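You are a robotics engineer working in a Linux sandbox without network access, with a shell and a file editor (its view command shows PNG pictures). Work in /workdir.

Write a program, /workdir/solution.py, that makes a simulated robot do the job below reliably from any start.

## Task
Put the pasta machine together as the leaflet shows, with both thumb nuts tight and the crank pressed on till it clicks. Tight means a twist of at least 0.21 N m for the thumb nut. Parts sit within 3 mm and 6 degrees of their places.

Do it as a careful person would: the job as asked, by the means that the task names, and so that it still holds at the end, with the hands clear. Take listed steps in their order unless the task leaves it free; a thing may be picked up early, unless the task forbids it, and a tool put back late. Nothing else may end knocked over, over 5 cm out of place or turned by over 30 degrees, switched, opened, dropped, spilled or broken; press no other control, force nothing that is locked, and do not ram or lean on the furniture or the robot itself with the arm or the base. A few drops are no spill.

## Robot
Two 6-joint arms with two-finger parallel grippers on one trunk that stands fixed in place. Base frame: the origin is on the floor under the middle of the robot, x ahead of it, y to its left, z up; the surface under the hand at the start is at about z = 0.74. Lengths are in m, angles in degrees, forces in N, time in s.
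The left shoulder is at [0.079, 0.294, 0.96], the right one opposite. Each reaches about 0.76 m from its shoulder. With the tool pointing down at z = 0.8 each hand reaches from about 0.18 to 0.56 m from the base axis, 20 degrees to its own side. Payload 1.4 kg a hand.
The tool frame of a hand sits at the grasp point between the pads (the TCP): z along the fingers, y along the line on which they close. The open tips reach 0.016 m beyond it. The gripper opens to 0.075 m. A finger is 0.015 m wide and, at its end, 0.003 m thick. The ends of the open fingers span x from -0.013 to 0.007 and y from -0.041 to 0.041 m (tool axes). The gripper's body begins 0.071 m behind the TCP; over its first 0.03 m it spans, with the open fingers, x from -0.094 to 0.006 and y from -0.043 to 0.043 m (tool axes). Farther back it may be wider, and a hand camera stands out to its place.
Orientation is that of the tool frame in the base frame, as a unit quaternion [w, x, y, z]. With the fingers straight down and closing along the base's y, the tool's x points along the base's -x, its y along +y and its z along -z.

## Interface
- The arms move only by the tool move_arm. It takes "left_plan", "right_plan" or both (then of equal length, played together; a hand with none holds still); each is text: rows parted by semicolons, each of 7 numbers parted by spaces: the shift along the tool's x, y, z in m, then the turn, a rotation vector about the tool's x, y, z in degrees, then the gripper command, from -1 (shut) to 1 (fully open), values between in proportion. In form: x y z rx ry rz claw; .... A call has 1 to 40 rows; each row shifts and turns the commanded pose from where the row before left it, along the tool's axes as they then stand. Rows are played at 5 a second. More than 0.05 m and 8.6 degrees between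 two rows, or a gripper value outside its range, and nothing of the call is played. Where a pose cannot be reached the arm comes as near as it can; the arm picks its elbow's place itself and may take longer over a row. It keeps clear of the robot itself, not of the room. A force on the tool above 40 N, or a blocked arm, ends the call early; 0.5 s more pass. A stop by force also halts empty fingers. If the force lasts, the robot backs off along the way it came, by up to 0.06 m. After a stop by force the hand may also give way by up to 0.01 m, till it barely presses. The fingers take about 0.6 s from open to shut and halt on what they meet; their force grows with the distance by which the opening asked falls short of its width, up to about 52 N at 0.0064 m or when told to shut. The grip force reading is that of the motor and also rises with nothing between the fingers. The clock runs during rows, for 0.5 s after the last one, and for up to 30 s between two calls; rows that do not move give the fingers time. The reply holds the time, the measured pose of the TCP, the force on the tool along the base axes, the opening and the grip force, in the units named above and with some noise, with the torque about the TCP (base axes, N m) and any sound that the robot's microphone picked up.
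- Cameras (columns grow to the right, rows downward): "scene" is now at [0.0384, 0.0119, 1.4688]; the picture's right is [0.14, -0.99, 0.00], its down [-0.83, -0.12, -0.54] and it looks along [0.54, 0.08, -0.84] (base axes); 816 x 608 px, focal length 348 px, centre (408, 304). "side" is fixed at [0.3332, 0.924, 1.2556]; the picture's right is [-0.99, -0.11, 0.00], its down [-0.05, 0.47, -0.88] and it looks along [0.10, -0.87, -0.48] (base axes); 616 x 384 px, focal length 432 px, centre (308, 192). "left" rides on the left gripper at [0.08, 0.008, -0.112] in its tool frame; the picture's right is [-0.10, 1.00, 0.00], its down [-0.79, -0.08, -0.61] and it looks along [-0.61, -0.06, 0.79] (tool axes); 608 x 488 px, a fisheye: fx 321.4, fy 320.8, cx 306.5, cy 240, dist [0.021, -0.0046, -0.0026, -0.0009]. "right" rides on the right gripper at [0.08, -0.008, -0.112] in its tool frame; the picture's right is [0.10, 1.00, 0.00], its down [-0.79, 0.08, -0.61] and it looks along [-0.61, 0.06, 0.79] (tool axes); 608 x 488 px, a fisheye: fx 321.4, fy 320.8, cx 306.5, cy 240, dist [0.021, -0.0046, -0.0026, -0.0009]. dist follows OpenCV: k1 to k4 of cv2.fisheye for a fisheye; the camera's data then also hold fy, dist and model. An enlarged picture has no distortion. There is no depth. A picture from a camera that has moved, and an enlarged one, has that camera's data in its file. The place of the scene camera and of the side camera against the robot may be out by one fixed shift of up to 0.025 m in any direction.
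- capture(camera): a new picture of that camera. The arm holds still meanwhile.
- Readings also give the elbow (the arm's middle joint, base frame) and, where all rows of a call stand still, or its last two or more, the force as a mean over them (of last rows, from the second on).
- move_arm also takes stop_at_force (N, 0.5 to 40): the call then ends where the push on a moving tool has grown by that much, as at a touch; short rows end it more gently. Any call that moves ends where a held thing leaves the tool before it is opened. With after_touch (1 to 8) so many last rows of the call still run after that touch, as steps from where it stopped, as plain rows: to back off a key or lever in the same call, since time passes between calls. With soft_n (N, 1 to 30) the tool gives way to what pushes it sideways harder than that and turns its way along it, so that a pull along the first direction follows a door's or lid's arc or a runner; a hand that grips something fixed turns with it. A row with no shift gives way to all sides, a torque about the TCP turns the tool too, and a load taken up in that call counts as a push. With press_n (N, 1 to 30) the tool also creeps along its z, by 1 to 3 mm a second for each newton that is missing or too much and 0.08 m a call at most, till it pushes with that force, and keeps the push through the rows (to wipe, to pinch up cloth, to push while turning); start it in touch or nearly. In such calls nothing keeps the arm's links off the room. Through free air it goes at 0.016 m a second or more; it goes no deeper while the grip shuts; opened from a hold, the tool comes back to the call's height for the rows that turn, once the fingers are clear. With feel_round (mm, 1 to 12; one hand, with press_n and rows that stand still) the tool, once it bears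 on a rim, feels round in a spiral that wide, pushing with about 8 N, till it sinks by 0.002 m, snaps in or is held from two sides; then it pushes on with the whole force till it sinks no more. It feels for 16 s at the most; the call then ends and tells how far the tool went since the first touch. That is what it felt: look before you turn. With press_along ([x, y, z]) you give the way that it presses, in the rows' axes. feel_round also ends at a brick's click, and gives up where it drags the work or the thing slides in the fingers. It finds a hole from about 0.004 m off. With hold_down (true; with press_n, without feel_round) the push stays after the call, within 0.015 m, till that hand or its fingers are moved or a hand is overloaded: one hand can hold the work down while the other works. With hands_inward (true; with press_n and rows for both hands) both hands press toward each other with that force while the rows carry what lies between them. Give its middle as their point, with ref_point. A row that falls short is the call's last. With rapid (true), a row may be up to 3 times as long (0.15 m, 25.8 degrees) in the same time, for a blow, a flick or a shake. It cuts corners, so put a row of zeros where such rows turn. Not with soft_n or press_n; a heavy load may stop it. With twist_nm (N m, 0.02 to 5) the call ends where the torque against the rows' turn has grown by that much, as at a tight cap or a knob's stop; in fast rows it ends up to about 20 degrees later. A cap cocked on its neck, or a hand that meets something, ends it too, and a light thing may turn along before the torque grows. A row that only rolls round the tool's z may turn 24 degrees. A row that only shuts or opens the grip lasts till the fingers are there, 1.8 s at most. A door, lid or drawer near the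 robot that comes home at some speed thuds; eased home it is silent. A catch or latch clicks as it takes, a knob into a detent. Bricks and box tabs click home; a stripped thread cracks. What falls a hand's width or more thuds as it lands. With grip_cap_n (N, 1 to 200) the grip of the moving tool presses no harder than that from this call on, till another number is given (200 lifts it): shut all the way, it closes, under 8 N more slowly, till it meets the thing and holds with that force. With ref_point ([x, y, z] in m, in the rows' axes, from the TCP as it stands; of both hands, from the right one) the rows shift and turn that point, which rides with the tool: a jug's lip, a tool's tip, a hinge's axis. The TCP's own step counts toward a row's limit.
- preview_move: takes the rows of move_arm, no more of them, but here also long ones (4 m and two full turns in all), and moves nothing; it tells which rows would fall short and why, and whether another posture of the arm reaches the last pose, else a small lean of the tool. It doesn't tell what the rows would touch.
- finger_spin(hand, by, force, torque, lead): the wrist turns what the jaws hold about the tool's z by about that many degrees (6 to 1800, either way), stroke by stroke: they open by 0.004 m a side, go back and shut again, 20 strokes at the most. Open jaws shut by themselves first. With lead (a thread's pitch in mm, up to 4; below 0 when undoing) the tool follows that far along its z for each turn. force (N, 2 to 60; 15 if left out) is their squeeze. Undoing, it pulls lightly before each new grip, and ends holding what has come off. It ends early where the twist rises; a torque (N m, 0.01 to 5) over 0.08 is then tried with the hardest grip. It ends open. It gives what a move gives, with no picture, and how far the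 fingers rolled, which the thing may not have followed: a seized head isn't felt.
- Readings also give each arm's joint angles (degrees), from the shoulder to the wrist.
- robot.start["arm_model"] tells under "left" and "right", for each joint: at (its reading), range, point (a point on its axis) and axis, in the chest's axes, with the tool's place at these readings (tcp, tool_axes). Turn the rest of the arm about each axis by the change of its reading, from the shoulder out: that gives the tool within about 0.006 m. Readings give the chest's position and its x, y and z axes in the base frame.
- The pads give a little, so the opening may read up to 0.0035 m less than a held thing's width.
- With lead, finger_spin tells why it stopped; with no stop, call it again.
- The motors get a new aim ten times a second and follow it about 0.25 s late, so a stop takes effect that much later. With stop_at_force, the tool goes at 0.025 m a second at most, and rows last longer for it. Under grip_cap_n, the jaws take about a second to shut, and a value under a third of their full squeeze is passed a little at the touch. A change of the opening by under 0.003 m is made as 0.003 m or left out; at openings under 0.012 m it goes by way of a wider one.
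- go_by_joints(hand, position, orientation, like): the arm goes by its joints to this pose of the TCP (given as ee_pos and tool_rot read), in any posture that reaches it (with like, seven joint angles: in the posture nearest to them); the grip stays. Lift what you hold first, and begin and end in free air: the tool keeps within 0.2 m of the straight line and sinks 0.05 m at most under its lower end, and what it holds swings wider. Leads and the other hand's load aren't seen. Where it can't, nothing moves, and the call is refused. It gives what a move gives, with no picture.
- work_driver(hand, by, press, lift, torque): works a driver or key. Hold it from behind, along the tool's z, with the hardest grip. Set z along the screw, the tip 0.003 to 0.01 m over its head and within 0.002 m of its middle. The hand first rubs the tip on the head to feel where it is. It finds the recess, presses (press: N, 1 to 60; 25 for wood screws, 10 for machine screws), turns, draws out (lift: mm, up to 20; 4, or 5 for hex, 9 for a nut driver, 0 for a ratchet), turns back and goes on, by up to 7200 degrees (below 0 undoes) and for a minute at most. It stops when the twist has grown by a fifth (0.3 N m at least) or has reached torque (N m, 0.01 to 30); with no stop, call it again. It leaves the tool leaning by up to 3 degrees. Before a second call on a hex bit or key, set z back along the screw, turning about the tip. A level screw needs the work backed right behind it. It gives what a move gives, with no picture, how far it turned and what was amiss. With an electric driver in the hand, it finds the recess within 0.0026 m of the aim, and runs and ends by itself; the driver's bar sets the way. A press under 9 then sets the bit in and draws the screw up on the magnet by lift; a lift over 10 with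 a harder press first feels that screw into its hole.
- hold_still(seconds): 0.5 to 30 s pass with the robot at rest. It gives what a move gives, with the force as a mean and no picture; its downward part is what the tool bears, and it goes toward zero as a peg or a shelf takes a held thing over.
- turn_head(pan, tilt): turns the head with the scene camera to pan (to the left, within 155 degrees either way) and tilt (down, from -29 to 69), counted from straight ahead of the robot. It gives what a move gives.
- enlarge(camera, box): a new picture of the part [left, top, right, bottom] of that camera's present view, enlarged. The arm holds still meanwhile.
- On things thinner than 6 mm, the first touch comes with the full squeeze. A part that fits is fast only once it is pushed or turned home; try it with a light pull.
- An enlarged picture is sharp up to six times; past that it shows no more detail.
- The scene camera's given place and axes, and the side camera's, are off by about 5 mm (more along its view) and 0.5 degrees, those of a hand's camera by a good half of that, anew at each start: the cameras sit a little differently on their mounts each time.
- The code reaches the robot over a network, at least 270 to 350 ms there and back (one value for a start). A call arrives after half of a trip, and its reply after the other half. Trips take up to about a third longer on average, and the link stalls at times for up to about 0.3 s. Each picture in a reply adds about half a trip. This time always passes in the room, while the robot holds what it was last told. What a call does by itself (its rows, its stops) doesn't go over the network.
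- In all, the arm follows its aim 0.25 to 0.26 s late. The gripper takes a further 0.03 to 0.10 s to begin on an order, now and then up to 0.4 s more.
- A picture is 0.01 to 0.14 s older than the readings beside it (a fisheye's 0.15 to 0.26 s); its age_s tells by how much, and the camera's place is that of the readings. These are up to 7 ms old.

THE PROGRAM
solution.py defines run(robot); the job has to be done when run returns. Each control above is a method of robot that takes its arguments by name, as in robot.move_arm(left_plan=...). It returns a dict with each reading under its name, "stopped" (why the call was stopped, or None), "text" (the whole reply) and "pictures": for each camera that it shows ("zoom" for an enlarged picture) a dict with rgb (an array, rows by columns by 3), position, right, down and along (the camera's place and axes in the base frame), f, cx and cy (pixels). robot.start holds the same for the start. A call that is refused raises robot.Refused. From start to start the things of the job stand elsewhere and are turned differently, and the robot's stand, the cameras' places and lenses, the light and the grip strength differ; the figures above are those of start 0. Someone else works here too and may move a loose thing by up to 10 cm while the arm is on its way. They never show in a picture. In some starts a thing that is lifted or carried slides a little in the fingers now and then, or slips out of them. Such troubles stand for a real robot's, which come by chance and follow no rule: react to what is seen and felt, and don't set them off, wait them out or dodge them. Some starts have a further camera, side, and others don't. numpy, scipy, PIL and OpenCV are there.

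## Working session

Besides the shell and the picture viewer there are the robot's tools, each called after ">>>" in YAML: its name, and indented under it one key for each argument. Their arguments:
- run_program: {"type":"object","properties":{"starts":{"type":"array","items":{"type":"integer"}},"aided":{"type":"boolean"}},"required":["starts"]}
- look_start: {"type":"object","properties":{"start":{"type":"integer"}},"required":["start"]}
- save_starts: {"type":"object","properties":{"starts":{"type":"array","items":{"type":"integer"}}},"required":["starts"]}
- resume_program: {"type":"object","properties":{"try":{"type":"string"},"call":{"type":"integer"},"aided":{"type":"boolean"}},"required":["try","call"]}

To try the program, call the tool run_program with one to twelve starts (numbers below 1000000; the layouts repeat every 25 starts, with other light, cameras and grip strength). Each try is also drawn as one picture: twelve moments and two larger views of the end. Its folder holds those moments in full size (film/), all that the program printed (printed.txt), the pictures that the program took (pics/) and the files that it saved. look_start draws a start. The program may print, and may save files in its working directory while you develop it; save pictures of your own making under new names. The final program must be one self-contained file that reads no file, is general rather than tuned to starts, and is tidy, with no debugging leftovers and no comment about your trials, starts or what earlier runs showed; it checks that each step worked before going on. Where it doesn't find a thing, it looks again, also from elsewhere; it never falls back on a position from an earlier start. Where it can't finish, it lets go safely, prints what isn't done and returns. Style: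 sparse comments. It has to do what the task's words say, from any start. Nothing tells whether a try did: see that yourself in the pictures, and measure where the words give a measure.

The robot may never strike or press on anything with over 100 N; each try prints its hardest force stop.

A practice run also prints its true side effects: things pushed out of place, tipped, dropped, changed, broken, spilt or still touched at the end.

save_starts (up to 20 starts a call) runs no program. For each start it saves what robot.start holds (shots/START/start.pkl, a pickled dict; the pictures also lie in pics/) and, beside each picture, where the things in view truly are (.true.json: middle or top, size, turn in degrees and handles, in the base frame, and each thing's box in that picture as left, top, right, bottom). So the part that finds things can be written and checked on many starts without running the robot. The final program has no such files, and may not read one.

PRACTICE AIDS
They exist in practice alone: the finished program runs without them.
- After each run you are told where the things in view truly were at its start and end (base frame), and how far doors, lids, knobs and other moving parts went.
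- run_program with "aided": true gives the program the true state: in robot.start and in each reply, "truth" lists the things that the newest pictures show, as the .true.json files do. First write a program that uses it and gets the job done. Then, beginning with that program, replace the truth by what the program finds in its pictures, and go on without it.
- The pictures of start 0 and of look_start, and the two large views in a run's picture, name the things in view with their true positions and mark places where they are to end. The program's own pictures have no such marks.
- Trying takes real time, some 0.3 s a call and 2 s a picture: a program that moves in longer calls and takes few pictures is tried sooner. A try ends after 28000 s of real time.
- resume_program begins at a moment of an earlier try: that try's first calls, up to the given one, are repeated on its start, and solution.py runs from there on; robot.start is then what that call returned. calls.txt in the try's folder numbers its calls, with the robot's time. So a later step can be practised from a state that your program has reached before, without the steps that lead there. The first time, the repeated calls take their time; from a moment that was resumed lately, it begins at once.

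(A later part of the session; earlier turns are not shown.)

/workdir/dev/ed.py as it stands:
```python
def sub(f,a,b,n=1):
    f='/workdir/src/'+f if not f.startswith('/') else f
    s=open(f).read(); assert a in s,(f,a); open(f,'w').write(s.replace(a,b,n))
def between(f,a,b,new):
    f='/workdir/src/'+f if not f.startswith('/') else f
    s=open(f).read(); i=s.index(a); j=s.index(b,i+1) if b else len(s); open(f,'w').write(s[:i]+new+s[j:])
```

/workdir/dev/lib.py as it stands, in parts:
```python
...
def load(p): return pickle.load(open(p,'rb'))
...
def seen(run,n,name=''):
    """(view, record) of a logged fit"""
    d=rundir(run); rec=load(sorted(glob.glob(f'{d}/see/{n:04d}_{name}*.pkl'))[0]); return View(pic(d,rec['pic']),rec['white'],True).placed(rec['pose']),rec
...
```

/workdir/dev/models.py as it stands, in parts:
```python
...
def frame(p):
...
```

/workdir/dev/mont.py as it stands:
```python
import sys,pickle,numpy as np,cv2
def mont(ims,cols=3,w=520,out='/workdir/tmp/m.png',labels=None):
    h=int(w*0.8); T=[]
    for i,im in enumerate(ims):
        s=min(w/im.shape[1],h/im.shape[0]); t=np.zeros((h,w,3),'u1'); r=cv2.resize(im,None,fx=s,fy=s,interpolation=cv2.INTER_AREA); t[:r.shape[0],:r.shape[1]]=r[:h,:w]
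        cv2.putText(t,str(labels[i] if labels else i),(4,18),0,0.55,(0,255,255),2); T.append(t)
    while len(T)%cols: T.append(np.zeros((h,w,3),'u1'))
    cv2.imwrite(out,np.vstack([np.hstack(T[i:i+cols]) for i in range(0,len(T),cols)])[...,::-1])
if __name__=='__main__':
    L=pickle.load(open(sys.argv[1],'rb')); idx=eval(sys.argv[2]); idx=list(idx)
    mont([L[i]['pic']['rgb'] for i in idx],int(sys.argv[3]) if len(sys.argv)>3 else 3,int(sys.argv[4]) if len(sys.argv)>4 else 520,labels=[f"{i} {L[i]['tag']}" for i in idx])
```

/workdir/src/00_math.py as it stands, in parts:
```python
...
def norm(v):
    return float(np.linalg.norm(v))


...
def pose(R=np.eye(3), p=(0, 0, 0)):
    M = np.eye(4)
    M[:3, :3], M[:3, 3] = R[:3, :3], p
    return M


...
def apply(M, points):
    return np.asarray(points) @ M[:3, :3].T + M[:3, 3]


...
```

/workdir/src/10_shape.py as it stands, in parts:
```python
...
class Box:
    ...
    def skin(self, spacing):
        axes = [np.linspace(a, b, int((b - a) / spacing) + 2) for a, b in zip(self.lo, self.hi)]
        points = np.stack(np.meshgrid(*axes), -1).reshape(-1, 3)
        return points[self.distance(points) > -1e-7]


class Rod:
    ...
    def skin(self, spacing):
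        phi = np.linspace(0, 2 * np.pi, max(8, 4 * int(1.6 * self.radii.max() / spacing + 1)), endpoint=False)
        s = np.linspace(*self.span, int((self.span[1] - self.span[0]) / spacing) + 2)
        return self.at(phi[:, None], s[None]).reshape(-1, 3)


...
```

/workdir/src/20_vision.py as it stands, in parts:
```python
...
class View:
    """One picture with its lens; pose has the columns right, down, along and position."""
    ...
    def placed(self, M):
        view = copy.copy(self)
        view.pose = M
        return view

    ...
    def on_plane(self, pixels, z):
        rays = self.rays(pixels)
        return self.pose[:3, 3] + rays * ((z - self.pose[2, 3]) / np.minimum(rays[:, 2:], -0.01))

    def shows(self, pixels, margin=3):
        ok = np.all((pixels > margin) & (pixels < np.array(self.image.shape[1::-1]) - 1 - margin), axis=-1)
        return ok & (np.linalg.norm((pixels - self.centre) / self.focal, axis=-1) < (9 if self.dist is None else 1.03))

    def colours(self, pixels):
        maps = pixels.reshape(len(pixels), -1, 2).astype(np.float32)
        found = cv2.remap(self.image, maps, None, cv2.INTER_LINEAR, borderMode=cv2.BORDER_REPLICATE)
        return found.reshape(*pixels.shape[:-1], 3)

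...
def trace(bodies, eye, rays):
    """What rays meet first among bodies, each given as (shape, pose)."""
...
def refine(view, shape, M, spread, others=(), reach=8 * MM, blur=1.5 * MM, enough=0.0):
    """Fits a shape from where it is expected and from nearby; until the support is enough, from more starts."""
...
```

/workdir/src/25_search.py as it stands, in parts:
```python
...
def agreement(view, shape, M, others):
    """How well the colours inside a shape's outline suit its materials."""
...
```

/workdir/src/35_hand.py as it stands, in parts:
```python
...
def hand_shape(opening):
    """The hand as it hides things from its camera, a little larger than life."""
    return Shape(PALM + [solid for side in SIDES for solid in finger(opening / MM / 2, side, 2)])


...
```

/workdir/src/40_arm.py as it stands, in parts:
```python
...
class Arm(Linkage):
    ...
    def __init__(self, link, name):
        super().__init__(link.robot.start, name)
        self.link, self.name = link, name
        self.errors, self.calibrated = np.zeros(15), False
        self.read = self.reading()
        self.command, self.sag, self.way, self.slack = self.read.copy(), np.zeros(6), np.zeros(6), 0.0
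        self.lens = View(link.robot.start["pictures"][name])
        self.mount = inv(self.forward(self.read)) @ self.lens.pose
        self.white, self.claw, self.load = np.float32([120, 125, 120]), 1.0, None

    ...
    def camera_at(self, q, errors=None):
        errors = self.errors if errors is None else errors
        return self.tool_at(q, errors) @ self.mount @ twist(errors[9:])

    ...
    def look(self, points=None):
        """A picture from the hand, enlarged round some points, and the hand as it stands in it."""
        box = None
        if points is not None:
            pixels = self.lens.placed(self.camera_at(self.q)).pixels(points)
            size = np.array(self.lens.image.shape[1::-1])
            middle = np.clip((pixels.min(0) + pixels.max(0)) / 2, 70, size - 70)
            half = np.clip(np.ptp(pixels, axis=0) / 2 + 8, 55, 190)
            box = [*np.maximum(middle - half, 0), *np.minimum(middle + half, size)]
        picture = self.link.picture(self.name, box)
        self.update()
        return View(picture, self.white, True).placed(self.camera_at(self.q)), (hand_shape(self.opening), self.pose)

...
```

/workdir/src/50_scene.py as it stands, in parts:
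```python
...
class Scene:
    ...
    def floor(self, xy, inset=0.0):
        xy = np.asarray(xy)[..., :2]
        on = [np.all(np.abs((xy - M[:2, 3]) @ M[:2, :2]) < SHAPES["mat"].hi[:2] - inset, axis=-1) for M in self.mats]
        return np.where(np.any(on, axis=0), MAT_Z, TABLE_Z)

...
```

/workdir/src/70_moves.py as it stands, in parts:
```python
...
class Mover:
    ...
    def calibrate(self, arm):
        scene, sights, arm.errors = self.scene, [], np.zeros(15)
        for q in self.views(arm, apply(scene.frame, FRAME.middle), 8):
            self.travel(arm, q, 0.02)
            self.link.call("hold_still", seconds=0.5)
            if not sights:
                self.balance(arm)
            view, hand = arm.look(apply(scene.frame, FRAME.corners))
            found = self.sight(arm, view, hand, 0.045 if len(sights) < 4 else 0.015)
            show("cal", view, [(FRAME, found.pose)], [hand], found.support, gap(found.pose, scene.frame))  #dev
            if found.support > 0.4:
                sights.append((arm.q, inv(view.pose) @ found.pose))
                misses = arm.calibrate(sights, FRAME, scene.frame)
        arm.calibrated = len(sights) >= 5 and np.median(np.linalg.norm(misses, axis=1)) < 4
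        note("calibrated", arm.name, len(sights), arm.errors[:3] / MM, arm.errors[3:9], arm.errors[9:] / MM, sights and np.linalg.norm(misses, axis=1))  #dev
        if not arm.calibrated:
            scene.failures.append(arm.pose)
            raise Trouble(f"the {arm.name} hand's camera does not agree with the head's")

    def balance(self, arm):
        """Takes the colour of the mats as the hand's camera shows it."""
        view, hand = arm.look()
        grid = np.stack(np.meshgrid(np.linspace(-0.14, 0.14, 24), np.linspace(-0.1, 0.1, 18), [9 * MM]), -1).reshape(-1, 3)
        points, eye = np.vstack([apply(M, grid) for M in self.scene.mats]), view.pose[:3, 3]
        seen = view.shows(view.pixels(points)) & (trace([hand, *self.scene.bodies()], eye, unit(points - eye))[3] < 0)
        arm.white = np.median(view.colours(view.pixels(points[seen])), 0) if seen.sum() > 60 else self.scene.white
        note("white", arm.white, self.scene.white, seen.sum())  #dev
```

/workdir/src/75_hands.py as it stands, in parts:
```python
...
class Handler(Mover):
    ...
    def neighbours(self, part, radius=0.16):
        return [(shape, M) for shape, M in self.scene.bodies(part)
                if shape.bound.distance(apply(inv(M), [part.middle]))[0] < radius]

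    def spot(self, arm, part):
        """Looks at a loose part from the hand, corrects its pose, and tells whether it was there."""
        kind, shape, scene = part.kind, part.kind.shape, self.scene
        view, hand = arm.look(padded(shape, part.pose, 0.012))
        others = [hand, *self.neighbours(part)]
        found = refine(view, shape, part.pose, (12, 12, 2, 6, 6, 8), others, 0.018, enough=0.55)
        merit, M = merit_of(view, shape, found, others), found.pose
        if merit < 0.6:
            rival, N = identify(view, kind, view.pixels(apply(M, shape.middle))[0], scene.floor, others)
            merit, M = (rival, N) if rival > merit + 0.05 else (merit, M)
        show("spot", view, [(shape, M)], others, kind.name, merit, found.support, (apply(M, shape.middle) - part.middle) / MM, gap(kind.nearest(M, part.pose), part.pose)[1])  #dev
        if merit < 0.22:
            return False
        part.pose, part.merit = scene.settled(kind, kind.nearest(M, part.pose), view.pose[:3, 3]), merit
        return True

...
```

```bash
cd /workdir; cat dev/lib.py; cat dev/build.py; cat dev/lg.sh; cat dev/stats.py; cat dev/see.py; cat dev/fakesim.py; cat dev/ed.py; df -h /workdir | tail -1; du -sh runs
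```

```text
import sys,glob,pickle,json,time
def note(*a,**k): pass
show=show_survey=mark=track=note
for _f in sorted(glob.glob('/workdir/src/*.py')): exec(compile(open(_f).read(),_f,'exec'))
np.set_printoptions(precision=4, suppress=True, linewidth=170)
from mont import mont
def load(p): return pickle.load(open(p,'rb'))
def truth(s):
    seen={}
    for c in ['scene','left','right','side']:
        try: t=json.load(open(f'/workdir/shots/{s%25}/pics/000_{c}.true.json'))
        except: continue
        for th in t['things']: seen[(th['name'],tuple(th['centre']))]=th
    return list(seen.values())
def true_frame(s):
    t=[t for t in truth(s) if 'frame' in t['name']][0]; return pose(turn(Z,t['yaw']),[*t['centre'][:2],0.74])
def draw(view,items,k=1,others=(),gamma=1,box=None):
    x0,y0,x1,y1=[int(x) for x in box] if box is not None else (0,0,*view.image.shape[1::-1]); x0=max(x0,0); y0=max(y0,0)
    im=view.image[y0:y1,x0:x1]; im=cv2.resize((255*(im/255).clip(0,1)**gamma).astype('u1'),None,fx=k,fy=k,interpolation=cv2.INTER_CUBIC)
    for i,(sh,M) in enumerate(items):
        o=outline(view,sh,M,[x for j,x in enumerate(items) if j!=i]+list(others),step=4/k)
        for p,w in zip(o.pixels,o.weights): cv2.circle(im,tuple(np.round(((p-[x0,y0]+.5)*k-.5)*16).astype(int)),12,(0,255,0) if w>.5 else (0,220,255),-1,cv2.LINE_AA,4)
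    return im
def closeup(view,sh,M,w=400,others=(),gamma=.7,pad=.15):
    c=view.pixels(apply(M,sh.corners)); lo,hi=c.min(0),c.max(0); h=max(hi[0]-lo[0],(hi[1]-lo[1])/.8)*(.5+pad); m=(lo+hi)/2
    H,W=view.image.shape[:2]; m=np.clip(m,0,[W,H]); h=min(h,2000)
    return draw(view,[(sh,M)],w/2/h,others,gamma,[m[0]-h,m[1]-.8*h,m[0]+h,m[1]+.8*h])
def mosaic(s):
    """stitched 4x picture of a parked survey"""
    f=glob.glob(f'/workdir/runs/013_start{s}/log.pkl') or glob.glob(f'/workdir/runs/007_start{s}/log.pkl'); L=[l['pic'] for l in load(f[0]) if l['cam']=='scene']; p=L[0]; k=4
    im=cv2.resize(p['rgb'],None,fx=k,fy=k,interpolation=cv2.INTER_CUBIC); out={**p,'f':p['f']*k,'cx':p['cx']*k,'cy':p['cy']*k}
    base=im.copy()
    for t in sorted(L[1:],key=lambda t:t['f']):
        a=out['f']/t['f']; A=np.array([[a,0,out['cx']-.5-a*(t['cx']-.5)],[0,a,out['cy']-.5-a*(t['cy']-.5)]])
        old=cv2.warpAffine(base,A,t['rgb'].shape[1::-1],flags=cv2.WARP_INVERSE_MAP|cv2.INTER_LINEAR,borderMode=cv2.BORDER_REPLICATE)[::4,::4]+1.; gain=np.median((old/(t['rgb'][::4,::4]+1.)).reshape(-1,3),0)
        cv2.warpAffine((t['rgb']*gain).clip(0,255).astype('u1'),A,im.shape[1::-1],im,cv2.INTER_LINEAR,cv2.BORDER_TRANSPARENT)
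    out['rgb']=im; return p,out
import copyreg
def _kind(n): return KINDS[n]
def _shape(n): return SHAPES[n]
copyreg.pickle(Kind,lambda k:(_kind,(k.name,)))
def _red_shape(s):
    for n,x in SHAPES.items():
        if x is s: return _shape,(n,)
    return Shape,(s.solids,s.roughness/MM)
copyreg.pickle(Shape,_red_shape)
def sheet(files,cols=2,w=1000,h=520):
    ims=[cv2.resize(cv2.imread(f),(w,h),interpolation=cv2.INTER_AREA) for f in files]
    while len(ims)%cols: ims.append(ims[0]*0)
    cv2.imwrite('/workdir/tmp/m.png',np.vstack([np.hstack(ims[i:i+cols]) for i in range(0,len(ims),cols)]))
class FakeRobot:
    def __init__(s,n): s.start=load(f'/workdir/shots/{n}/start.pkl')
def fake(n):
    link=Link(FakeRobot(n)); sc=load(f'/workdir/data/scene{n}.pkl'); sc.cradles=[(p.kind,p.pose) for p in sc.parts if p.kind.round and p.kind.name!='nut']
    return sc,[Arm(link,'left'),Arm(link,'right')]
LAYOUTS=[s for s in range(25) if s not in(4,23)]
def _view(d,shape):
    v=View.__new__(View); v.__dict__.update(d); v.image=np.broadcast_to(np.float32(0),shape); v.cache={}; return v
copyreg.pickle(View,lambda v:(_view,({k:x for k,x in vars(v).items() if k not in('image','cache')},v.image.shape)))
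def rundir(k): return k if '/' in str(k) else sorted(glob.glob(f'/workdir/runs/{k}*'))[0]
def seen(run,n,name=''):
    """(view, record) of a logged fit"""
    d=rundir(run); rec=load(sorted(glob.glob(f'{d}/see/{n:04d}_{name}*.pkl'))[0]); return View(pic(d,rec['pic']),rec['white'],True).placed(rec['pose']),rec
def pic(run,n):
    d=load(f'{rundir(run)}/raw/{n}.pkl'); d['rgb']=cv2.imdecode(d['rgb'],1); return d
def filepic(f):
    d=json.load(open(f+'.json')); d['rgb']=cv2.imread(f+'.png')[...,::-1].copy(); return d
def _copy(s):
    v=View.__new__(View); v.__dict__.update(s.__dict__); return v
View.__copy__=_copy

def tracks(run):
    out=[]
    with open(rundir(run)+'/track.pkl','rb') as f:
        while True:
            try: out.append(pickle.load(f))
            except EOFError: return out
def refresh(job):
    """re-make the steps of a pickled job after the sources changed"""
    new=rated_steps()
    for a,b in zip(itertools.chain(*job.steps),itertools.chain(*new)):
        b.part=a.part; b.fast=getattr(a,"fast",a.part is not None and b.label!="crank")
        if a.part is not None: a.part.seat=pose(a.part.seat,b.pose[:3,3])
    job.scene.__dict__.setdefault("failures",[]); job.link.__dict__.setdefault("clicks",0); job.__dict__.setdefault("placed",True); job.__dict__.setdefault("surveyed",True)
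    job.steps=new; job.scene.set_frame(job.scene.frame)
View.glare=False
def remount(job,step):
    arm=[a for a in job.arms if a.load][0]; part=arm.load.part; best=[]
    for seat in [s for s in job.steps[step] if s.part is None and s.kind is part.kind]:
        g=job.goal(seat,part); i=job.arms.index(arm)
        k=int(np.argmin([min(norm(G-S@inv(arm.load.pose)) for S in part.kind.turns) for G in GRIPS[part.kind.name].tools]))
        best.append((g.holds[i,k],seat,g,(i,k)))
    c,seat,g,hold=min(best,key=lambda b:b[0]); note('cost',c); return arm,seat,g.best(hold)
import glob,sys,re
def source():
    s='\n\n'.join(open(f).read().rstrip('\n')+'\n' for f in sorted(glob.glob('/workdir/src/*.py')))
    return ''.join(l for l in s.splitlines(True) if not l.rstrip().endswith('#dev'))
if __name__=='__main__':
    if len(sys.argv)>1:   # dev build: python3 dev/build.py "main expr or file" [resume try] [call]
        main=open(sys.argv[1]).read() if sys.argv[1].endswith('.py') else 'def main(job): '+sys.argv[1]
        res=tuple(sys.argv[2:4]) or None
        open('/workdir/solution.py','w').write(f"import sys; sys.path.insert(0,'/workdir/dev')\nimport harness\nMAIN={main!r}\ndef run(robot): harness.run(robot,MAIN,{res!r})\n")
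    else: open('/workdir/solution.py','w').write(source())
#!/bin/bash
# lg.sh run from to
awk -v a=${2:-0} -v b=${3:-99999} '$1>=a && $1<=b' /workdir/runs/$1*/log.txt | grep -v ' turn ' | grep -v "${4:-XXXX}" | cut -c1-${W:-190}
import sys,glob,re
# stats.py runprefix : per seat, misses and offsets at home
rows={}
for d in sorted(sum((glob.glob(f'/workdir/runs/{p}_*') for p in sys.argv[1].split(',')),[])):
    label=None
    for l in open(d+'/log.txt'):
        w=l.split()
        if len(w)<2: continue
        if w[1]=='plan': label=' '.join(w[2:]).split(' [')[0]; hold=l.split('(')[-1].split(')')[0]; miss=0; home=''; first=None
        if w[1]=='peck' or w[1]=='thread': miss=int(w[2])
        if w[1]=='home?': home=' '.join(w[2:])
        if w[1]=='thread': home=' '.join(w[3:])
        if w[1:3]==['SEE','seated'] and label and label in l:
            rows.setdefault(label,[]).append(f"{d.split('start')[-1]:>3} {w[0]:>4} ({hold:6}) m{miss:<2} {home:26} | "+l.split(label)[1].strip()); label=None
        if w[1]=='SETBACK' and 'does not' in l: rows.setdefault(label,[]).append(f"{d.split('start')[-1]:>3} {w[0]:>4} ({hold:6}) FAIL")
for k,v in rows.items():
    if len(sys.argv)>2 and not re.search(sys.argv[2],k): continue
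    print(k); print('\n'.join(v))
import sys,glob,cv2
from mont import mont
# see.py run pattern[,pattern] cols w
fs=[]
for run in sys.argv[1].split(','):
    d=sorted(glob.glob(f'/workdir/runs/{run}*'))[0]
    for p in sys.argv[2].split(','): fs+=sorted(glob.glob(f'{d}/see/{int(p):04d}_*.jpg' if p.isdigit() else f'{d}/see/*{p}*.jpg'))
fs=fs[:int(sys.argv[5])] if len(sys.argv)>5 else fs[:24]
mont([cv2.imread(f)[...,::-1] for f in fs],int(sys.argv[3]) if len(sys.argv)>3 else 4,int(sys.argv[4]) if len(sys.argv)>4 else 400,labels=[f.split('start')[-1].replace('/see/',':')[:-4] for f in fs])
"""kinematic stand-in for the robot with stubbed vision: catches logic errors offline. usage: fakesim.py layout main"""
import lib, traceback
from lib import *
cv2.setNumThreads(1); Linkage.STIFFNESS=Linkage.STIFFNESS*1e6
class Sim:
    class Refused(Exception): pass
    def __init__(s,n):
        s.start=load(f'/workdir/shots/{n}/start.pkl'); s.truth=load(f'/workdir/data/scene{n}.pkl'); s.r={k:v for k,v in s.start.items() if k!='pictures'}
        s.L={h:Linkage(s.start,h) for h in('left','right')}; s.q={h:s.L[h].from_listed(s.start[h+'_joint angles']) for h in s.L}; s.held={}; s.gap={h:.075 for h in s.L}; s.n=0; s.t=0
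        s.frame=Part(KINDS['frame'],s.truth.frame); s.things=[s.frame]+s.truth.parts; s.cmd={h:s.L[h].forward(s.q[h]) for h in s.L}; s.worst=[]
    def out(s,**k):
        s.n+=1
        for h,L in s.L.items():
            T=L.forward(s.q[h]); a=np.zeros(7); a[L.LISTED]=s.q[h]*L.signs+L.zeros
            s.r.update({h+'_ee_pos':T[:3,3],h+'_tool_rot':np.roll(Rotation.from_matrix(T[:3,:3]).as_quat(),1),h+'_joint angles':a,h+'_finger_gap':s.gap[h]})
        return {**s.r,'stopped':None,'text':'','time':s.t,**k}
    def move_arm(s,**k):
        extra={}
        for h,L in s.L.items():
            rows=[np.array(r.split(),float) for r in k.get(h+'_plan','').split(';') if r.strip()]; assert len(rows)<=40; s.t+=.2*len(rows)+.4
            for r in rows:
                assert norm(r[:3])<=.05*(1+2*k.get('rapid',0)) and norm(r[3:6])<=8.6*(1+2*k.get('rapid',0)), r
                s.cmd[h]=s.cmd[h]@twist(np.r_[r[:3],np.radians(r[3:6])]); q,m=L.inverse(s.cmd[h])
                if m<-.5: extra['out of reach']=1; print('REACH',s.n,q); s.cmd[h]=L.forward(s.q[h]); break
                if 'stop_at_force' in k or 'press_n' in k or s.contact(h,q): continue
                s.q[h]=q; T=s.cmd[h]; want=(r[6]+1)/2*.075
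                if h in s.held:
                    p,rel=s.held[h]; old=p.pose; p.pose=T@rel
                    if p is s.frame:
                        p.pose=levelled(p.pose)
                        for o in s.things[1:]:
                            if FRAME.bound.distance(apply(inv(old),[o.middle]))[0]<0: o.pose=p.pose@inv(old)@o.pose
                    if want>s.gap[h]+.001: del s.held[h]; s.gap[h]=want
                    continue
                for p in s.things if want<s.gap[h] else ():
                    if p is not s.frame and not p.kind.round and p.kind.shape.bound.distance(apply(inv(p.pose),[apply(T,[0,0,.01])]))[0]<.004:
                        ax=[a for a in (*p.pose[:3,:2].T,*-p.pose[:3,:2].T)]; a=max(ax,key=lambda a:a@T[:3,1]); c=apply(T,[0,0,.01]); p.pose=shift(c)@swing(a,T[:3,1])@shift(-c)@p.pose
                    P=apply(inv(T)@p.pose,p.kind.shape.skin(2*MM)); P=P[(np.abs(P[:,0])<.007)&(P[:,2]<.016)&(P[:,2]>-.02)&(np.abs(P[:,1])<s.gap[h]/2)]
                    if len(P) and np.ptp(P[:,1])>want: s.gap[h]=np.ptp(P[:,1])-.001; s.held[h]=(p,shift(0,-(P[:,1].max()+P[:,1].min())/2,0)@inv(T)@p.pose); break
                else: s.gap[h]=want
        return s.out(**extra)
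    def contact(s,h,q): return False
    def hold_still(s,seconds): s.t+=seconds; return s.out()
    def finger_spin(s,hand,**k): s.held.pop(hand,0); s.gap[hand]+=.008; return s.out(stopped='twist',text='the twist rose')
    def capture(s,camera): return s.out(pictures={camera:s.start['pictures'][camera]})
    def enlarge(s,camera,box): return s.out(pictures={'zoom':s.start['pictures'][camera]})
def install(sim,job):
    def nearest(view,shape,M):
        W=np.eye(4)
        for a in job.arms:
            if gap(view.pose,inv(a.pose)@a.camera_at(a.q))[0]<1e-4: W=inv(a.pose)
        c=[(norm(apply(W,p.middle)-apply(M,shape.middle)),i) for i,p in enumerate(sim.things) if p.kind.shape is shape]; d,i=min(c); p=sim.things[i]
        return Fit(p.kind.nearest(W@p.pose,M),.8,9,np.eye(6)*1e8) if d<.02 else Fit(M,.1,0,np.eye(6))
    lib.refine=lib.fit=lambda view,shape,M,*a,**k: nearest(view,shape,M)
    lib.agreement=lambda *a: .9
    def search(view,kind,count,region,floor,known,tilt=8):
        return [(.8,p.pose) for p in sim.things if p.kind is kind and within(region,p.middle) and not overlaps(kind.shape,p.pose,known)]
    lib.search=search; lib.stitch=lambda link,c: link.picture('scene')
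    def bench(sc,p):
        for k in('frame','eye','white','bench','region','mats','fixtures'): setattr(sc,k,getattr(sim.truth,k))
        return True
    Scene.find_bench=bench
    def table(sc,view,arms):
        sc.cloth=sim.truth.cloth; g=2*MM; ax=np.arange(-.7,.7,g); c=sc.region.mean(0); P=np.stack(np.meshgrid(c[0]+ax,c[1]+ax,[MAT_Z]),-1)[:,:,0]
        step=cv2.morphologyEx(np.float32(sc.floor(P)),cv2.MORPH_GRADIENT,np.ones((3,3)))>MM; bare=np.uint8(within(sc.outline((-.005,.04),.04),P)&~step)
        for q in [*sc.cloth,*(apply(M,[x,0,0]) for k,M in sc.cradles for x in(-.075,0,.075) if k.lift)]: cv2.circle(bare,[int(v) for v in (q[:2]-P[0,0,:2])/g],6,0,-1)
        sc.bare=(bare>0,P[0,0,:2],g)
    Scene.map_table=table; Mover.balance=lambda s,a:None
def go(n,main,verbose=1):
    import harness
    sim=Sim(n); job=getattr(lib,'Job',Handler)(sim); install(sim,job); lib.show=lib.show_survey=lib.mark=lambda *a,**k:None
    log=open(f'/workdir/tmp/fake{n}.txt','w'); lib.note=lambda *a:(log.write(f'{sim.n} '+' '.join(map(harness.fmt,a))+'\n'),log.flush()); t=time.time()
    g=dict(vars(lib)); g['job']=job; g['sim']=sim
    try: exec(main,g)
    except Exception: print(n,traceback.format_exc()[-900:])
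    job.link.robot=None; pickle.dump(job,open(f'/workdir/tmp/fake{n}.pkl','wb'))
    print(n,'calls',sim.n,'simtime',round(sim.t),'cpu',round(time.time()-t),'fitted',len(job.scene.fitted()),flush=True)
def _go(n): go(n,sys.argv[2] if len(sys.argv)>2 else 'job.assemble()')
if __name__=='__main__':
    from multiprocessing import Pool
    Pool(2,maxtasksperchild=1).map(_go,eval(sys.argv[1]),1)
def sub(f,a,b,n=1):
    f='/workdir/src/'+f if not f.startswith('/') else f
    s=open(f).read(); assert a in s,(f,a); open(f,'w').write(s.replace(a,b,n))
def between(f,a,b,new):
    f='/workdir/src/'+f if not f.startswith('/') else f
    s=open(f).read(); i=s.index(a); j=s.index(b,i+1) if b else len(s); open(f,'w').write(s[:i]+new+s[j:])
/dev/vda        252G  8.0G   74G  10% /
5.8G	runs
```

```bash
cd /workdir
cat > /tmp/a.py <<'EOF'
from lib import *
import re
cv2.setNumThreads(1)
def matcol(view,scene,others):
    h,w=view.image.shape[:2]
    px=np.stack(np.meshgrid(np.linspace(8,w-8,24),np.linspace(8,h-8,20)),-1).reshape(-1,2)
    rays=view.rays(px); pts=view.on_plane(px,MAT_Z)
    ok=view.shows(px)&(scene.floor(pts,0.012)>TABLE_Z)&(rays[:,2]<-.3)
    ok[ok]=trace(others,view.pose[:3,3],rays[ok])[3]<0
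    if ok.sum()<40: return None,ok.sum()
    c=view.colours(px[ok])+3
    c=c[np.abs(np.log(c[:,1]/np.median(c[:,1])))<.4]
    return np.median(c,0)-3,ok.sum()
for s in (26,28,29,30,33):
    d=f'/workdir/runs/038_start{s}'
    cks=sorted(int(f.split('/')[-1][:-4]) for f in glob.glob(d+'/ck/*.pkl'))
    job=load(f'{d}/ck/{cks[1]}.pkl')[0]
    print(s,'scene',job.scene.white,[a.white for a in job.arms])
    for f in sorted(glob.glob(d+'/see/*_cal.pkl')+glob.glob(d+'/see/*_spot.pkl'))[:34]:
        n=int(f.split('/')[-1][:4]); name=f.split('_')[-1][:-4]
        v,rec=seen(d,n,name)
        if name=='cal': v=v.placed(job.scene.frame@inv(rec['items'][0][1])@v.pose)
        c,k=matcol(v,job.scene,rec['others']+rec['items'])
        arm=int(np.argmin([norm(a.white-rec['white']) for a in job.arms]))
        if c is not None: print(f'  {n}{name[0]}{arm} k{k} L{c[1]:.0f} r{np.log(c[0]/c[1]):.2f} b{np.log(c[2]/c[1]):.2f}',end=';')
    print()
EOF
cd dev; PYTHONPATH=$PYTHONPATH:. python3 /tmp/a.py
```

```text
26 scene [ 87.9553 100.5179  96.8347] [array([125.2058, 135.8649, 127.46  ], dtype=float32), array([76.4308, 78.5042, 72.4765], dtype=float32)]
  31c0 k40 L49 r-0.14 b-0.07;  43c0 k72 L81 r-0.02 b-0.05;  63c1 k56 L75 r0.08 b-0.09;  66c1 k49 L80 r0.07 b-0.07;  69c1 k67 L91 r-0.03 b-0.09;  107s0 k212 L99 r-0.11 b-0.05;  132s0 k304 L116 r-0.12 b-0.05;  159s0 k339 L88 r-0.10 b-0.06;  232s0 k363 L75 r-0.08 b-0.06;  271s0 k200 L67 r-0.13 b-0.05;  346s0 k392 L96 r-0.12 b-0.05;  366s0 k325 L105 r-0.13 b-0.05;  391s0 k153 L105 r-0.11 b-0.06;  432s0 k202 L129 r-0.08 b-0.05;  450s0 k94 L129 r-0.07 b-0.05;  468s0 k193 L47 r-0.10 b-0.12;  486s0 k201 L45 r-0.13 b-0.11;  502s0 k246 L40 r-0.16 b-0.01;  520s0 k185 L84 r-0.08 b-0.11;  538s0 k181 L80 r-0.07 b-0.11;  555s1 k247 L69 r-0.05 b-0.12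;  570s1 k269 L31 r-0.05 b-0.20;  587s1 k109 L67 r-0.02 b-0.13;
28 scene [ 95.0007 106.8103 106.8444] [array([122.5049, 132.1524, 127.4019], dtype=float32), array([106.8934,  91.1485,  77.0362], dtype=float32)]
  22c0 k46 L109 r-0.06 b-0.00;  25c0 k76 L128 r-0.06 b-0.03;  37c0 k72 L115 r-0.09 b-0.02;  48c1 k41 L116 r-0.05 b-0.05;  54c1 k41 L117 r-0.09 b-0.02;  60c1 k82 L89 r0.01 b-0.00;  63c1 k98 L130 r-0.04 b-0.01;  84s0 k223 L89 r-0.08 b-0.02;  109s0 k307 L94 r-0.11 b-0.02;  137s0 k348 L100 r-0.09 b-0.03;  165s0 k326 L92 r-0.09 b-0.02;  190s0 k161 L105 r-0.09 b-0.01;  214s0 k348 L106 r-0.11 b-0.02;  238s0 k344 L93 r-0.10 b-0.01;  262s0 k210 L89 r-0.10 b-0.01;  286s0 k193 L54 r-0.10 b-0.10;  311s0 k316 L104 r-0.05 b-0.04;  339s0 k401 L51 r-0.11 b-0.09;  381s0 k434 L63 r-0.06 b-0.08;  398s0 k442 L95 r-0.11 b-0.02;  430s0 k284 L69 r-0.08 b-0.05;  469s0 k266 L65 r-0.09 b-0.07;  514s0 k41 L33 r-0.12 b-0.01;
29 scene [102.2737 105.6088  97.2626] [array([122.3253, 115.7529,  96.0752], dtype=float32), array([125.3617, 123.6677, 109.4725], dtype=float32)]
  32c0 k48 L88 r0.00 b-0.11;  35c0 k50 L113 r0.03 b-0.08;  38c0 k61 L102 r0.02 b-0.10;  41c0 k46 L87 r0.05 b-0.10;  47c0 k46 L101 r0.04 b-0.10;  50c0 k42 L89 r0.03 b-0.10;  58c1 k40 L108 r0.03 b-0.11;  80s0 k250 L108 r0.07 b-0.10;  105s0 k331 L107 r0.02 b-0.06;  135s0 k329 L90 r0.00 b-0.04;  170s0 k330 L115 r0.02 b-0.05;  192s0 k328 L121 r0.01 b-0.08;  214s0 k223 L113 r0.01 b-0.08;  257s0 k213 L98 r0.03 b-0.08;
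30 scene [133.9496 136.4577 122.7029] [array([67.9225, 58.2514, 49.9711], dtype=float32), array([112.075 , 109.7034,  98.8506], dtype=float32)]
  18c0 k40 L119 r-0.02 b-0.10;  59c1 k62 L109 r-0.03 b-0.08;  62c1 k80 L104 r-0.03 b-0.07;  83s0 k190 L79 r-0.03 b-0.07;  111s0 k269 L80 r-0.07 b-0.09;  138s0 k327 L110 r-0.05 b-0.06;  150s0 k346 L114 r-0.06 b-0.06;  163s0 k226 L118 r-0.06 b-0.06;  250s0 k333 L84 r-0.07 b-0.09;  262s0 k328 L82 r-0.08 b-0.08;  274s0 k241 L97 r-0.07 b-0.09;  311s0 k207 L128 r-0.05 b-0.06;  323s0 k337 L124 r-0.07 b-0.05;  335s0 k302 L86 r-0.06 b-0.06;  380s0 k119 L74 r-0.02 b-0.10;
33 scene [87.0806 87.7495 79.3309] [array([73.3795, 73.2079, 62.3029], dtype=float32), array([88.2196, 91.0853, 87.1269], dtype=float32)]
  16c0 k40 L110 r-0.05 b-0.07;  19c0 k53 L94 r-0.08 b-0.09;  28c0 k47 L117 r-0.02 b-0.09;  37c0 k65 L93 r-0.04 b-0.07;  54c1 k43 L125 r-0.05 b-0.08;  57c1 k88 L128 r-0.03 b-0.09;  84s0 k229 L43 r-0.11 b-0.08;  112s0 k275 L57 r-0.11 b-0.05;  155s0 k225 L73 r-0.08 b-0.06;  177s0 k370 L84 r-0.09 b-0.04;  198s0 k349 L76 r-0.09 b-0.09;  220s0 k163 L86 r-0.07 b-0.07;  246s0 k371 L77 r-0.07 b-0.05;  267s0 k379 L88 r-0.06 b-0.06;  288s1 k346 L87 r-0.04 b-0.10;  309s1 k311 L86 r-0.06 b-0.11;  333s1 k199 L127 r-0.04 b-0.08;  356s1 k306 L115 r-0.05 b-0.09;  382s1 k288 L100 r-0.06 b-0.09;  405s1 k237 L72 r-0.07 b-0.09;  427s1 k438 L85 r-0.06 b-0.09;  568s0 k65 L119 r-0.07 b-0.05;  581s0 k53 L115 r-0.07 b-0.05;
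```

```bash
cd /workdir/dev; cat > /tmp/e.py <<'EOF'
from ed import *
between('70_moves.py','    def balance(self, arm):',None,'''    def balance(self, arm, view, others):
        """Sets a picture's white by the mats in it, and keeps their tint for the hand's other pictures."""
        size = view.image.shape[1::-1]
        pixels = np.stack(np.meshgrid(*(np.linspace(8, n - 8, 24) for n in size)), -1).reshape(-1, 2)
        seen = view.shows(pixels) & (self.scene.floor(view.on_plane(pixels, MAT_Z), 0.012) > TABLE_Z)
        seen &= trace(others, view.pose[:3, 3], view.rays(pixels))[3] < 0
        if seen.sum() > 100:
            view.white = np.median(view.colours(pixels[seen]), 0) + 1
            arm.tints.append(view.white / view.white[1])
''')
sub('70_moves.py','''            if not sights:
                self.balance(arm)
''','')
sub('70_moves.py','''        scene, sights, arm.errors = self.scene, [], np.zeros(15)
''','''        scene, sights, arm.errors = self.scene, [], np.zeros(15)
        arm.tints = arm.tints or [scene.white / scene.white[1]]
''')
sub('40_arm.py','self.white, self.claw, self.load = np.float32([120, 125, 120]), 1.0, None','self.tints, self.claw, self.load = [], 1.0, None')
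sub('40_arm.py','''        return View(picture, self.white, True).placed(self.camera_at(self.q)), (hand_shape(self.opening), self.pose)''',
'''        view = View(picture, 95 * np.median(self.tints, 0), True)
        return view.placed(self.camera_at(self.q)), (hand_shape(self.opening), self.pose)''')
sub('75_hands.py','''        others = [hand, *self.neighbours(part)]
        found = refine(view, shape, part.pose, (12''','''        others = [hand, *self.neighbours(part)]
        self.balance(arm, view, [part.body, *others])
        found = refine(view, shape, part.pose, (12''')
EOF
PYTHONPATH=$PYTHONPATH:. python3 /tmp/e.py
cat > /tmp/a.py <<'EOF'
from lib import *
from multiprocessing import Pool
cv2.setNumThreads(1)
def one(s):
    d=f'/workdir/runs/038_start{s}'; out=[]
    cks=sorted(int(f.split('/')[-1][:-4]) for f in glob.glob(d+'/ck/*.pkl'))
    job=load(f'{d}/ck/{cks[1]}.pkl')[0]; arm=job.arms[0]
    for f in sorted(glob.glob(d+'/see/*_spot.pkl')):
        n=int(f.split('/')[-1][:4]); v,rec=seen(d,n,'spot'); sh,M=rec['items'][0]; name=[k for k in SHAPES if SHAPES[k] is sh][0]
        arm.tints=[]; v.white=np.float32(95*job.scene.white/job.scene.white[1]); job.balance(arm,v,rec['others']+rec['items'])
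        fo=fit(v,sh,M,(3,3,2,3,3,3),rec['others'],blur=MM)
        points = apply(M, sh.skin(sh.size / 16)); pixels = v.pixels(points + 0.1 * (apply(M, sh.middle) - points)); pixels = pixels[v.shows(pixels)]
        _, _, material, owner = trace([(sh, M), *rec['others']], v.pose[:3, 3], v.rays(pixels)); mine=(owner==0)&(material==KINDS[name].colour)
        c=np.log(v.colours(pixels[mine])/v.white+.05) if mine.sum() else np.zeros((1,3))
        g=c[:,1]; pink=c[:,0]+c[:,2]-2*g; warm=c[:,0]-c[:,2]
        out.append((name,s,n,fo.support,agreement(v,sh,M,rec['others']),len(arm.tints),*[np.percentile(x,[20,50,80]) for x in (g,pink,warm)]))
    return out
R=sum(Pool(2).map(one,range(26,34)),[]); pickle.dump(R,open('/workdir/tmp/R.pkl','wb'))
for name in PARTS:
    r=[x for x in R if x[0]==name]
    if not r: continue
    print(name,' '.join(f'{x[1]}:{x[2]} {x[3]:.2f}/{x[4]:.2f}{"" if x[5] else "*"}' for x in sorted(r,key=lambda x:x[3]*(.2+.8*x[4]))[:14]),len(r))
    good=[x for x in r if x[3]>.5]
    if good:
        for i,k in enumerate(('g','pink','warm')): a=np.array([x[6+i] for x in good]); print('    ',k,'p20',np.percentile(a[:,0],[5,50]).round(2),'med',np.percentile(a[:,1],[5,50,95]).round(2),'p80',np.percentile(a[:,2],[50,95]).round(2))
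EOF
PYTHONPATH=$PYTHONPATH:. python3 /tmp/a.py
```

```text
guard 31:1036 0.77/0.84* 31:1016 0.77/0.89 2
     g p20 [-2.64 -2.62] med [-2.51 -2.36 -2.21] p80 [-1.96 -1.81]
     pink p20 [1.36 1.55] med [1.63 1.83 2.04] p80 [2.19 2.39]
     warm p20 [1.62 1.87] med [1.94 2.13 2.31] p80 [2.28 2.43]
grooved roller 27:115 0.42/0.75 27:318 0.43/0.75 26:107 0.43/0.78 32:80 0.42/0.79 31:271 0.44/0.77 33:84 0.43/0.83 28:84 0.51/0.70 29:80 0.46/0.83 28:190 0.49/0.76 30:83 0.48/0.79 31:123 0.48/0.80 32:183 0.49/0.79 33:220 0.48/0.87 26:391 0.50/0.86 14
     g p20 [-1.44 -1.36] med [-0.79 -0.72 -0.65] p80 [0.09 0.26]
     pink p20 [-1.1  -0.96] med [-0.86 -0.64 -0.42] p80 [-0.28 -0.01]
     warm p20 [1.26 1.47] med [1.68 1.84 2.  ] p80 [2.17 2.26]
feed table 31:992 0.90/0.06 28:815 0.87/0.10 28:827 0.90/0.20 28:869 0.81/0.32 28:855 0.78/0.55 5
     g p20 [-0.79 -0.21] med [-0.35 -0.01  0.33] p80 [0.32 0.67]
     pink p20 [-0.27 -0.21] med [-0.19 -0.14 -0.05] p80 [-0.07 -0.01]
     warm p20 [0.57 0.63] med [0.7  0.92 1.03] p80 [1.14 1.22]
keeper 28:469 0.45/0.93 26:555 0.50/0.98 33:405 0.60/0.94 31:605 0.63/0.98 31:630 0.66/1.00 33:382 0.69/0.99 28:430 0.72/1.00 7
     g p20 [-2.24 -2.15] med [-2.16 -1.9  -1.3 ] p80 [-1.6  -0.94]
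     pink p20 [0.09 0.14] med [0.19 0.2  0.26] p80 [0.27 0.3 ]
     warm p20 [0.01 0.09] med [0.09 0.14 0.16] p80 [0.2  0.23]
drive roller 26:132 0.37/0.80 30:111 0.39/0.85 29:105 0.39/0.85 28:109 0.38/0.94 27:142 0.43/0.84 31:155 0.42/0.92 32:112 0.55/0.84 33:112 0.63/0.85 8
     g p20 [0.66 0.67] med [0.93 0.95 0.96] p80 [1.23 1.31]
     pink p20 [0.1  0.11] med [0.13 0.13 0.13] p80 [0.15 0.15]
     warm p20 [0.06 0.06] med [0.1  0.11 0.12] p80 [0.17 0.2 ]
smooth roller 26:366 0.31/0.71 28:214 0.36/0.80 31:237 0.41/0.82 31:300 0.43/0.84 27:292 0.47/0.76 32:213 0.56/0.70 33:198 0.59/0.85 7
     g p20 [0.23 0.28] med [0.51 0.59 0.67] p80 [0.85 0.94]
     pink p20 [0.05 0.07] med [0.08 0.09 0.1 ] p80 [0.11 0.11]
     warm p20 [-0.05 -0.03] med [0.02 0.03 0.03] p80 [0.14 0.16]
block 32:388 0.76/0.00* 32:373 0.35/0.57* 31:573 0.71/0.27* 28:363 0.58/0.41* 32:399 0.55/0.90* 32:324 0.54/1.00* 33:309 0.54/1.00 28:339 0.55/0.98 31:523 0.62/0.99 31:547 0.65/0.94* 28:381 0.63/1.00 28:398 0.65/0.98 28:311 0.67/1.00 33:356 0.68/0.99 20
     g p20 [-1.41 -0.62] med [-1.24  0.34  1.  ] p80 [0.43 1.01]
     pink p20 [-1.38 -1.09] med [-1.23 -0.77 -0.09] p80 [-0.7   0.07]
     warm p20 [0.15 1.53] med [0.36 1.66 2.3 ] p80 [2.08 2.52]
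gear 26:570 0.17/0.00 26:604 0.22/0.02 27:656 0.21/0.03* 27:388 0.21/0.04* 30:380 0.28/0.00 27:545 0.24/0.08* 26:587 0.27/0.06 29:257 0.30/0.03 27:645 0.32/0.02 26:620 0.37/0.00 26:468 0.36/0.02 30:238 0.34/0.04* 27:378 0.39/0.00 26:450 0.35/0.03 63
     g p20 [0.03 0.27] med [0.42 0.62 0.79] p80 [0.75 0.88]
     pink p20 [-0.08 -0.03] med [-0.04  0.01  0.06] p80 [0.03 0.08]
     warm p20 [0.13 0.21] med [0.19 0.26 0.32] p80 [0.35 0.44]
crank 31:1062 0.46/0.83 1
nut 31:816 0.11/0.70* 33:581 0.25/0.70 33:568 0.42/0.71 28:673 0.53/0.70 31:833 0.53/0.87* 28:495 0.67/0.73* 31:851 0.64/0.82 31:658 0.70/0.76 28:534 0.70/0.81* 33:427 0.70/0.86 28:514 0.74/0.81* 31:674 0.68/0.91 12
     g p20 [-0.77  0.03] med [-0.43  0.34  0.67] p80 [0.79 0.97]
     pink p20 [0.02 0.11] med [0.06 0.12 0.16] p80 [0.14 0.18]
     warm p20 [-0.1   0.06] med [-0.05  0.07  0.16] p80 [0.2  0.35]
```

```bash
cd /workdir; for s in 26 27 28 29 30 31 32 33; do grep SURVEY runs/038_start$s/log.txt | head -3 | cut -c1-260 | sed "s/^/$s: /"; done; rm -f tmp/m.png; cd dev; python3 see.py 038_start30 survey 1 1500 1
```

```text
26: 18 SURVEY [469.68 193.31] -35.97 guar0.45 groo0.40 groo0.39 feed0.75 keep0.73 keep0.64 driv0.42 smoo0.26 bloc0.80 bloc0.76 bloc0.76 bloc0.64 gear0.48 gear0.38 gear0.32 gear0.32 cran0.34 nut0.54 nut0.40
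26: 229 SURVEY [360.87 159.47] -96.61 guar0.45 groo0.42 feed0.74 keep0.72 keep0.64 smoo0.32 bloc0.82 bloc0.78 bloc0.75 bloc0.63 gear0.39 gear0.32 gear0.32 gear0.26 nut0.54 nut0.38
26: 344 SURVEY [360.96 159.47] -96.60 guar0.45 groo0.42 feed0.74 keep0.72 keep0.64 smoo0.30 bloc0.79 bloc0.76 bloc0.75 bloc0.64 gear0.37 gear0.32 gear0.26 nut0.54 nut0.40
27: 12 SURVEY [469.73 244.39] 33.35 guar0.47 groo0.21 groo0.18 feed0.86 keep0.80 keep0.63 driv0.40 smoo0.23 bloc0.80 bloc0.78 bloc0.76 bloc0.72 gear0.37 gear0.36 gear0.32 gear0.18 cran0.37 nut0.53 nut0.44
27: 240 SURVEY [428.70 223.96] -88.04 guar0.48 groo0.20 feed0.86 keep0.81 keep0.63 smoo0.30 bloc0.81 bloc0.78 bloc0.77 bloc0.73 gear0.36 gear0.35 gear0.33 gear0.31 cran0.36 nut0.55 nut0.43
27: 375 SURVEY [428.77 223.86] -88.07 guar0.48 feed0.86 keep0.81 keep0.64 bloc0.80 bloc0.79 bloc0.77 bloc0.71 gear0.19 cran0.36 nut0.54 nut0.43
28: 12 SURVEY [434.15 186.26] 171.91 guar0.56 groo0.40 groo0.36 feed0.84 keep0.84 keep0.77 driv0.44 smoo0.32 bloc0.84 bloc0.80 bloc0.79 bloc0.79 gear0.49 gear0.42 gear0.41 gear0.36 cran0.40 nut0.49 nut0.48
28: 377 SURVEY [392.92 184.14] -105.60 guar0.56 feed0.83 keep0.83 keep0.78 bloc0.81 cran0.41 nut0.48 nut0.48
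28: 512 SURVEY [392.91 184.16] -105.57 guar0.56 feed0.83 cran0.40 nut0.48 nut0.48
29: 25 SURVEY [368.85 436.85] -112.23 guar0.59 groo0.37 groo0.28 feed0.78 keep0.76 keep0.73 driv0.49 smoo0.32 bloc0.86 bloc0.78 bloc0.75 bloc0.74 gear0.39 gear0.37 gear0.32 gear0.28 cran0.37 nut0.45 nut0.35
29: 190 SURVEY [368.86 436.85] -112.22 guar0.59 groo0.31 feed0.79 keep0.75 keep0.73 smoo0.38 bloc0.86 bloc0.79 bloc0.74 bloc0.74 gear0.36 gear0.30 gear0.23 cran0.36 nut0.45 nut0.35
29: 212 SURVEY [368.84 436.82] -112.23 guar0.60 groo0.30 feed0.79 keep0.76 keep0.73 smoo0.39 bloc0.86 bloc0.79 bloc0.74 bloc0.73 gear0.30 gear0.22 gear0.19 cran0.36 nut0.46 nut0.35
30: 14 SURVEY [509.06 70.25] -150.34 guar0.55 groo0.43 groo0.42 feed0.46 keep0.75 keep0.73 driv0.47 smoo0.41 bloc0.76 bloc0.75 bloc0.70 bloc0.68 gear0.41 gear0.38 gear0.36 cran0.29 nut0.52 nut0.38
30: 148 SURVEY [436.43 69.55] -98.35 guar0.54 groo0.44 feed0.47 keep0.75 keep0.72 smoo0.34 bloc0.75 bloc0.74 bloc0.70 bloc0.69 gear0.36 gear0.35 cran0.29 nut0.52 nut0.38
30: 160 SURVEY [436.47 69.55] -98.35 guar0.54 groo0.43 feed0.46 keep0.75 keep0.72 smoo0.34 bloc0.75 bloc0.73 bloc0.71 bloc0.69 gear0.35 cran0.29 nut0.52 nut0.39
31: 18 SURVEY [436.33 93.01] -86.18 guar0.50 groo0.53 groo0.45 feed0.88 keep0.73 keep0.56 driv0.49 smoo0.34 bloc0.81 bloc0.76 bloc0.71 bloc0.60 gear0.49 gear0.45 gear0.44 gear0.37 cran0.26 nut0.50 nut0.47
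31: 105 SURVEY [341.20 53.32] 131.56 guar0.50 groo0.52 groo0.45 feed0.86 keep0.72 keep0.56 driv0.50 smoo0.35 bloc0.80 bloc0.79 bloc0.71 bloc0.63 gear0.49 gear0.47 gear0.46 gear0.39 cran0.26 nut0.48 nut0.46
31: 268 SURVEY [420.98 134.94] 170.41 guar0.50 groo0.50 feed0.82 keep0.72 keep0.58 smoo0.39 bloc0.78 bloc0.76 bloc0.71 bloc0.60 gear0.47 gear0.39 cran0.27 nut0.51 nut0.49
32: 12 SURVEY [430.29 -65.64] -165.28 guar0.53 groo0.50 groo0.50 feed0.56 keep0.84 keep0.71 driv0.46 smoo0.36 bloc0.80 bloc0.79 bloc0.72 bloc0.58 gear0.44 gear0.35 gear0.33 gear0.30 cran0.28 nut0.52 nut0.43
32: 381 SURVEY [418.34 -35.02] -110.31 guar0.53 feed0.58 keep0.84 keep0.70 cran0.29 nut0.51 nut0.46
32: 396 SURVEY [418.35 -35.01] -110.30 guar0.54 feed0.59 keep0.84 keep0.70 bloc0.75 cran0.28 nut0.51 nut0.40
33: 12 SURVEY [510.92 3.45] -4.74 guar0.45 groo0.47 groo0.39 feed0.85 keep0.82 keep0.70 driv0.50 smoo0.31 bloc0.81 bloc0.79 bloc0.71 bloc0.67 gear0.49 gear0.47 gear0.44 gear0.42 cran0.25 nut0.46 nut0.42
33: 153 SURVEY [400.51 -1.96] -88.59 guar0.45 groo0.42 feed0.83 keep0.81 keep0.66 smoo0.43 bloc0.81 bloc0.77 bloc0.71 bloc0.63 gear0.53 gear0.42 gear0.40 gear0.40 cran0.20 nut0.47 nut0.42
33: 578 SURVEY [400.81 -2.04] -88.56 guar0.45 feed0.82 cran0.20 nut0.42
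```

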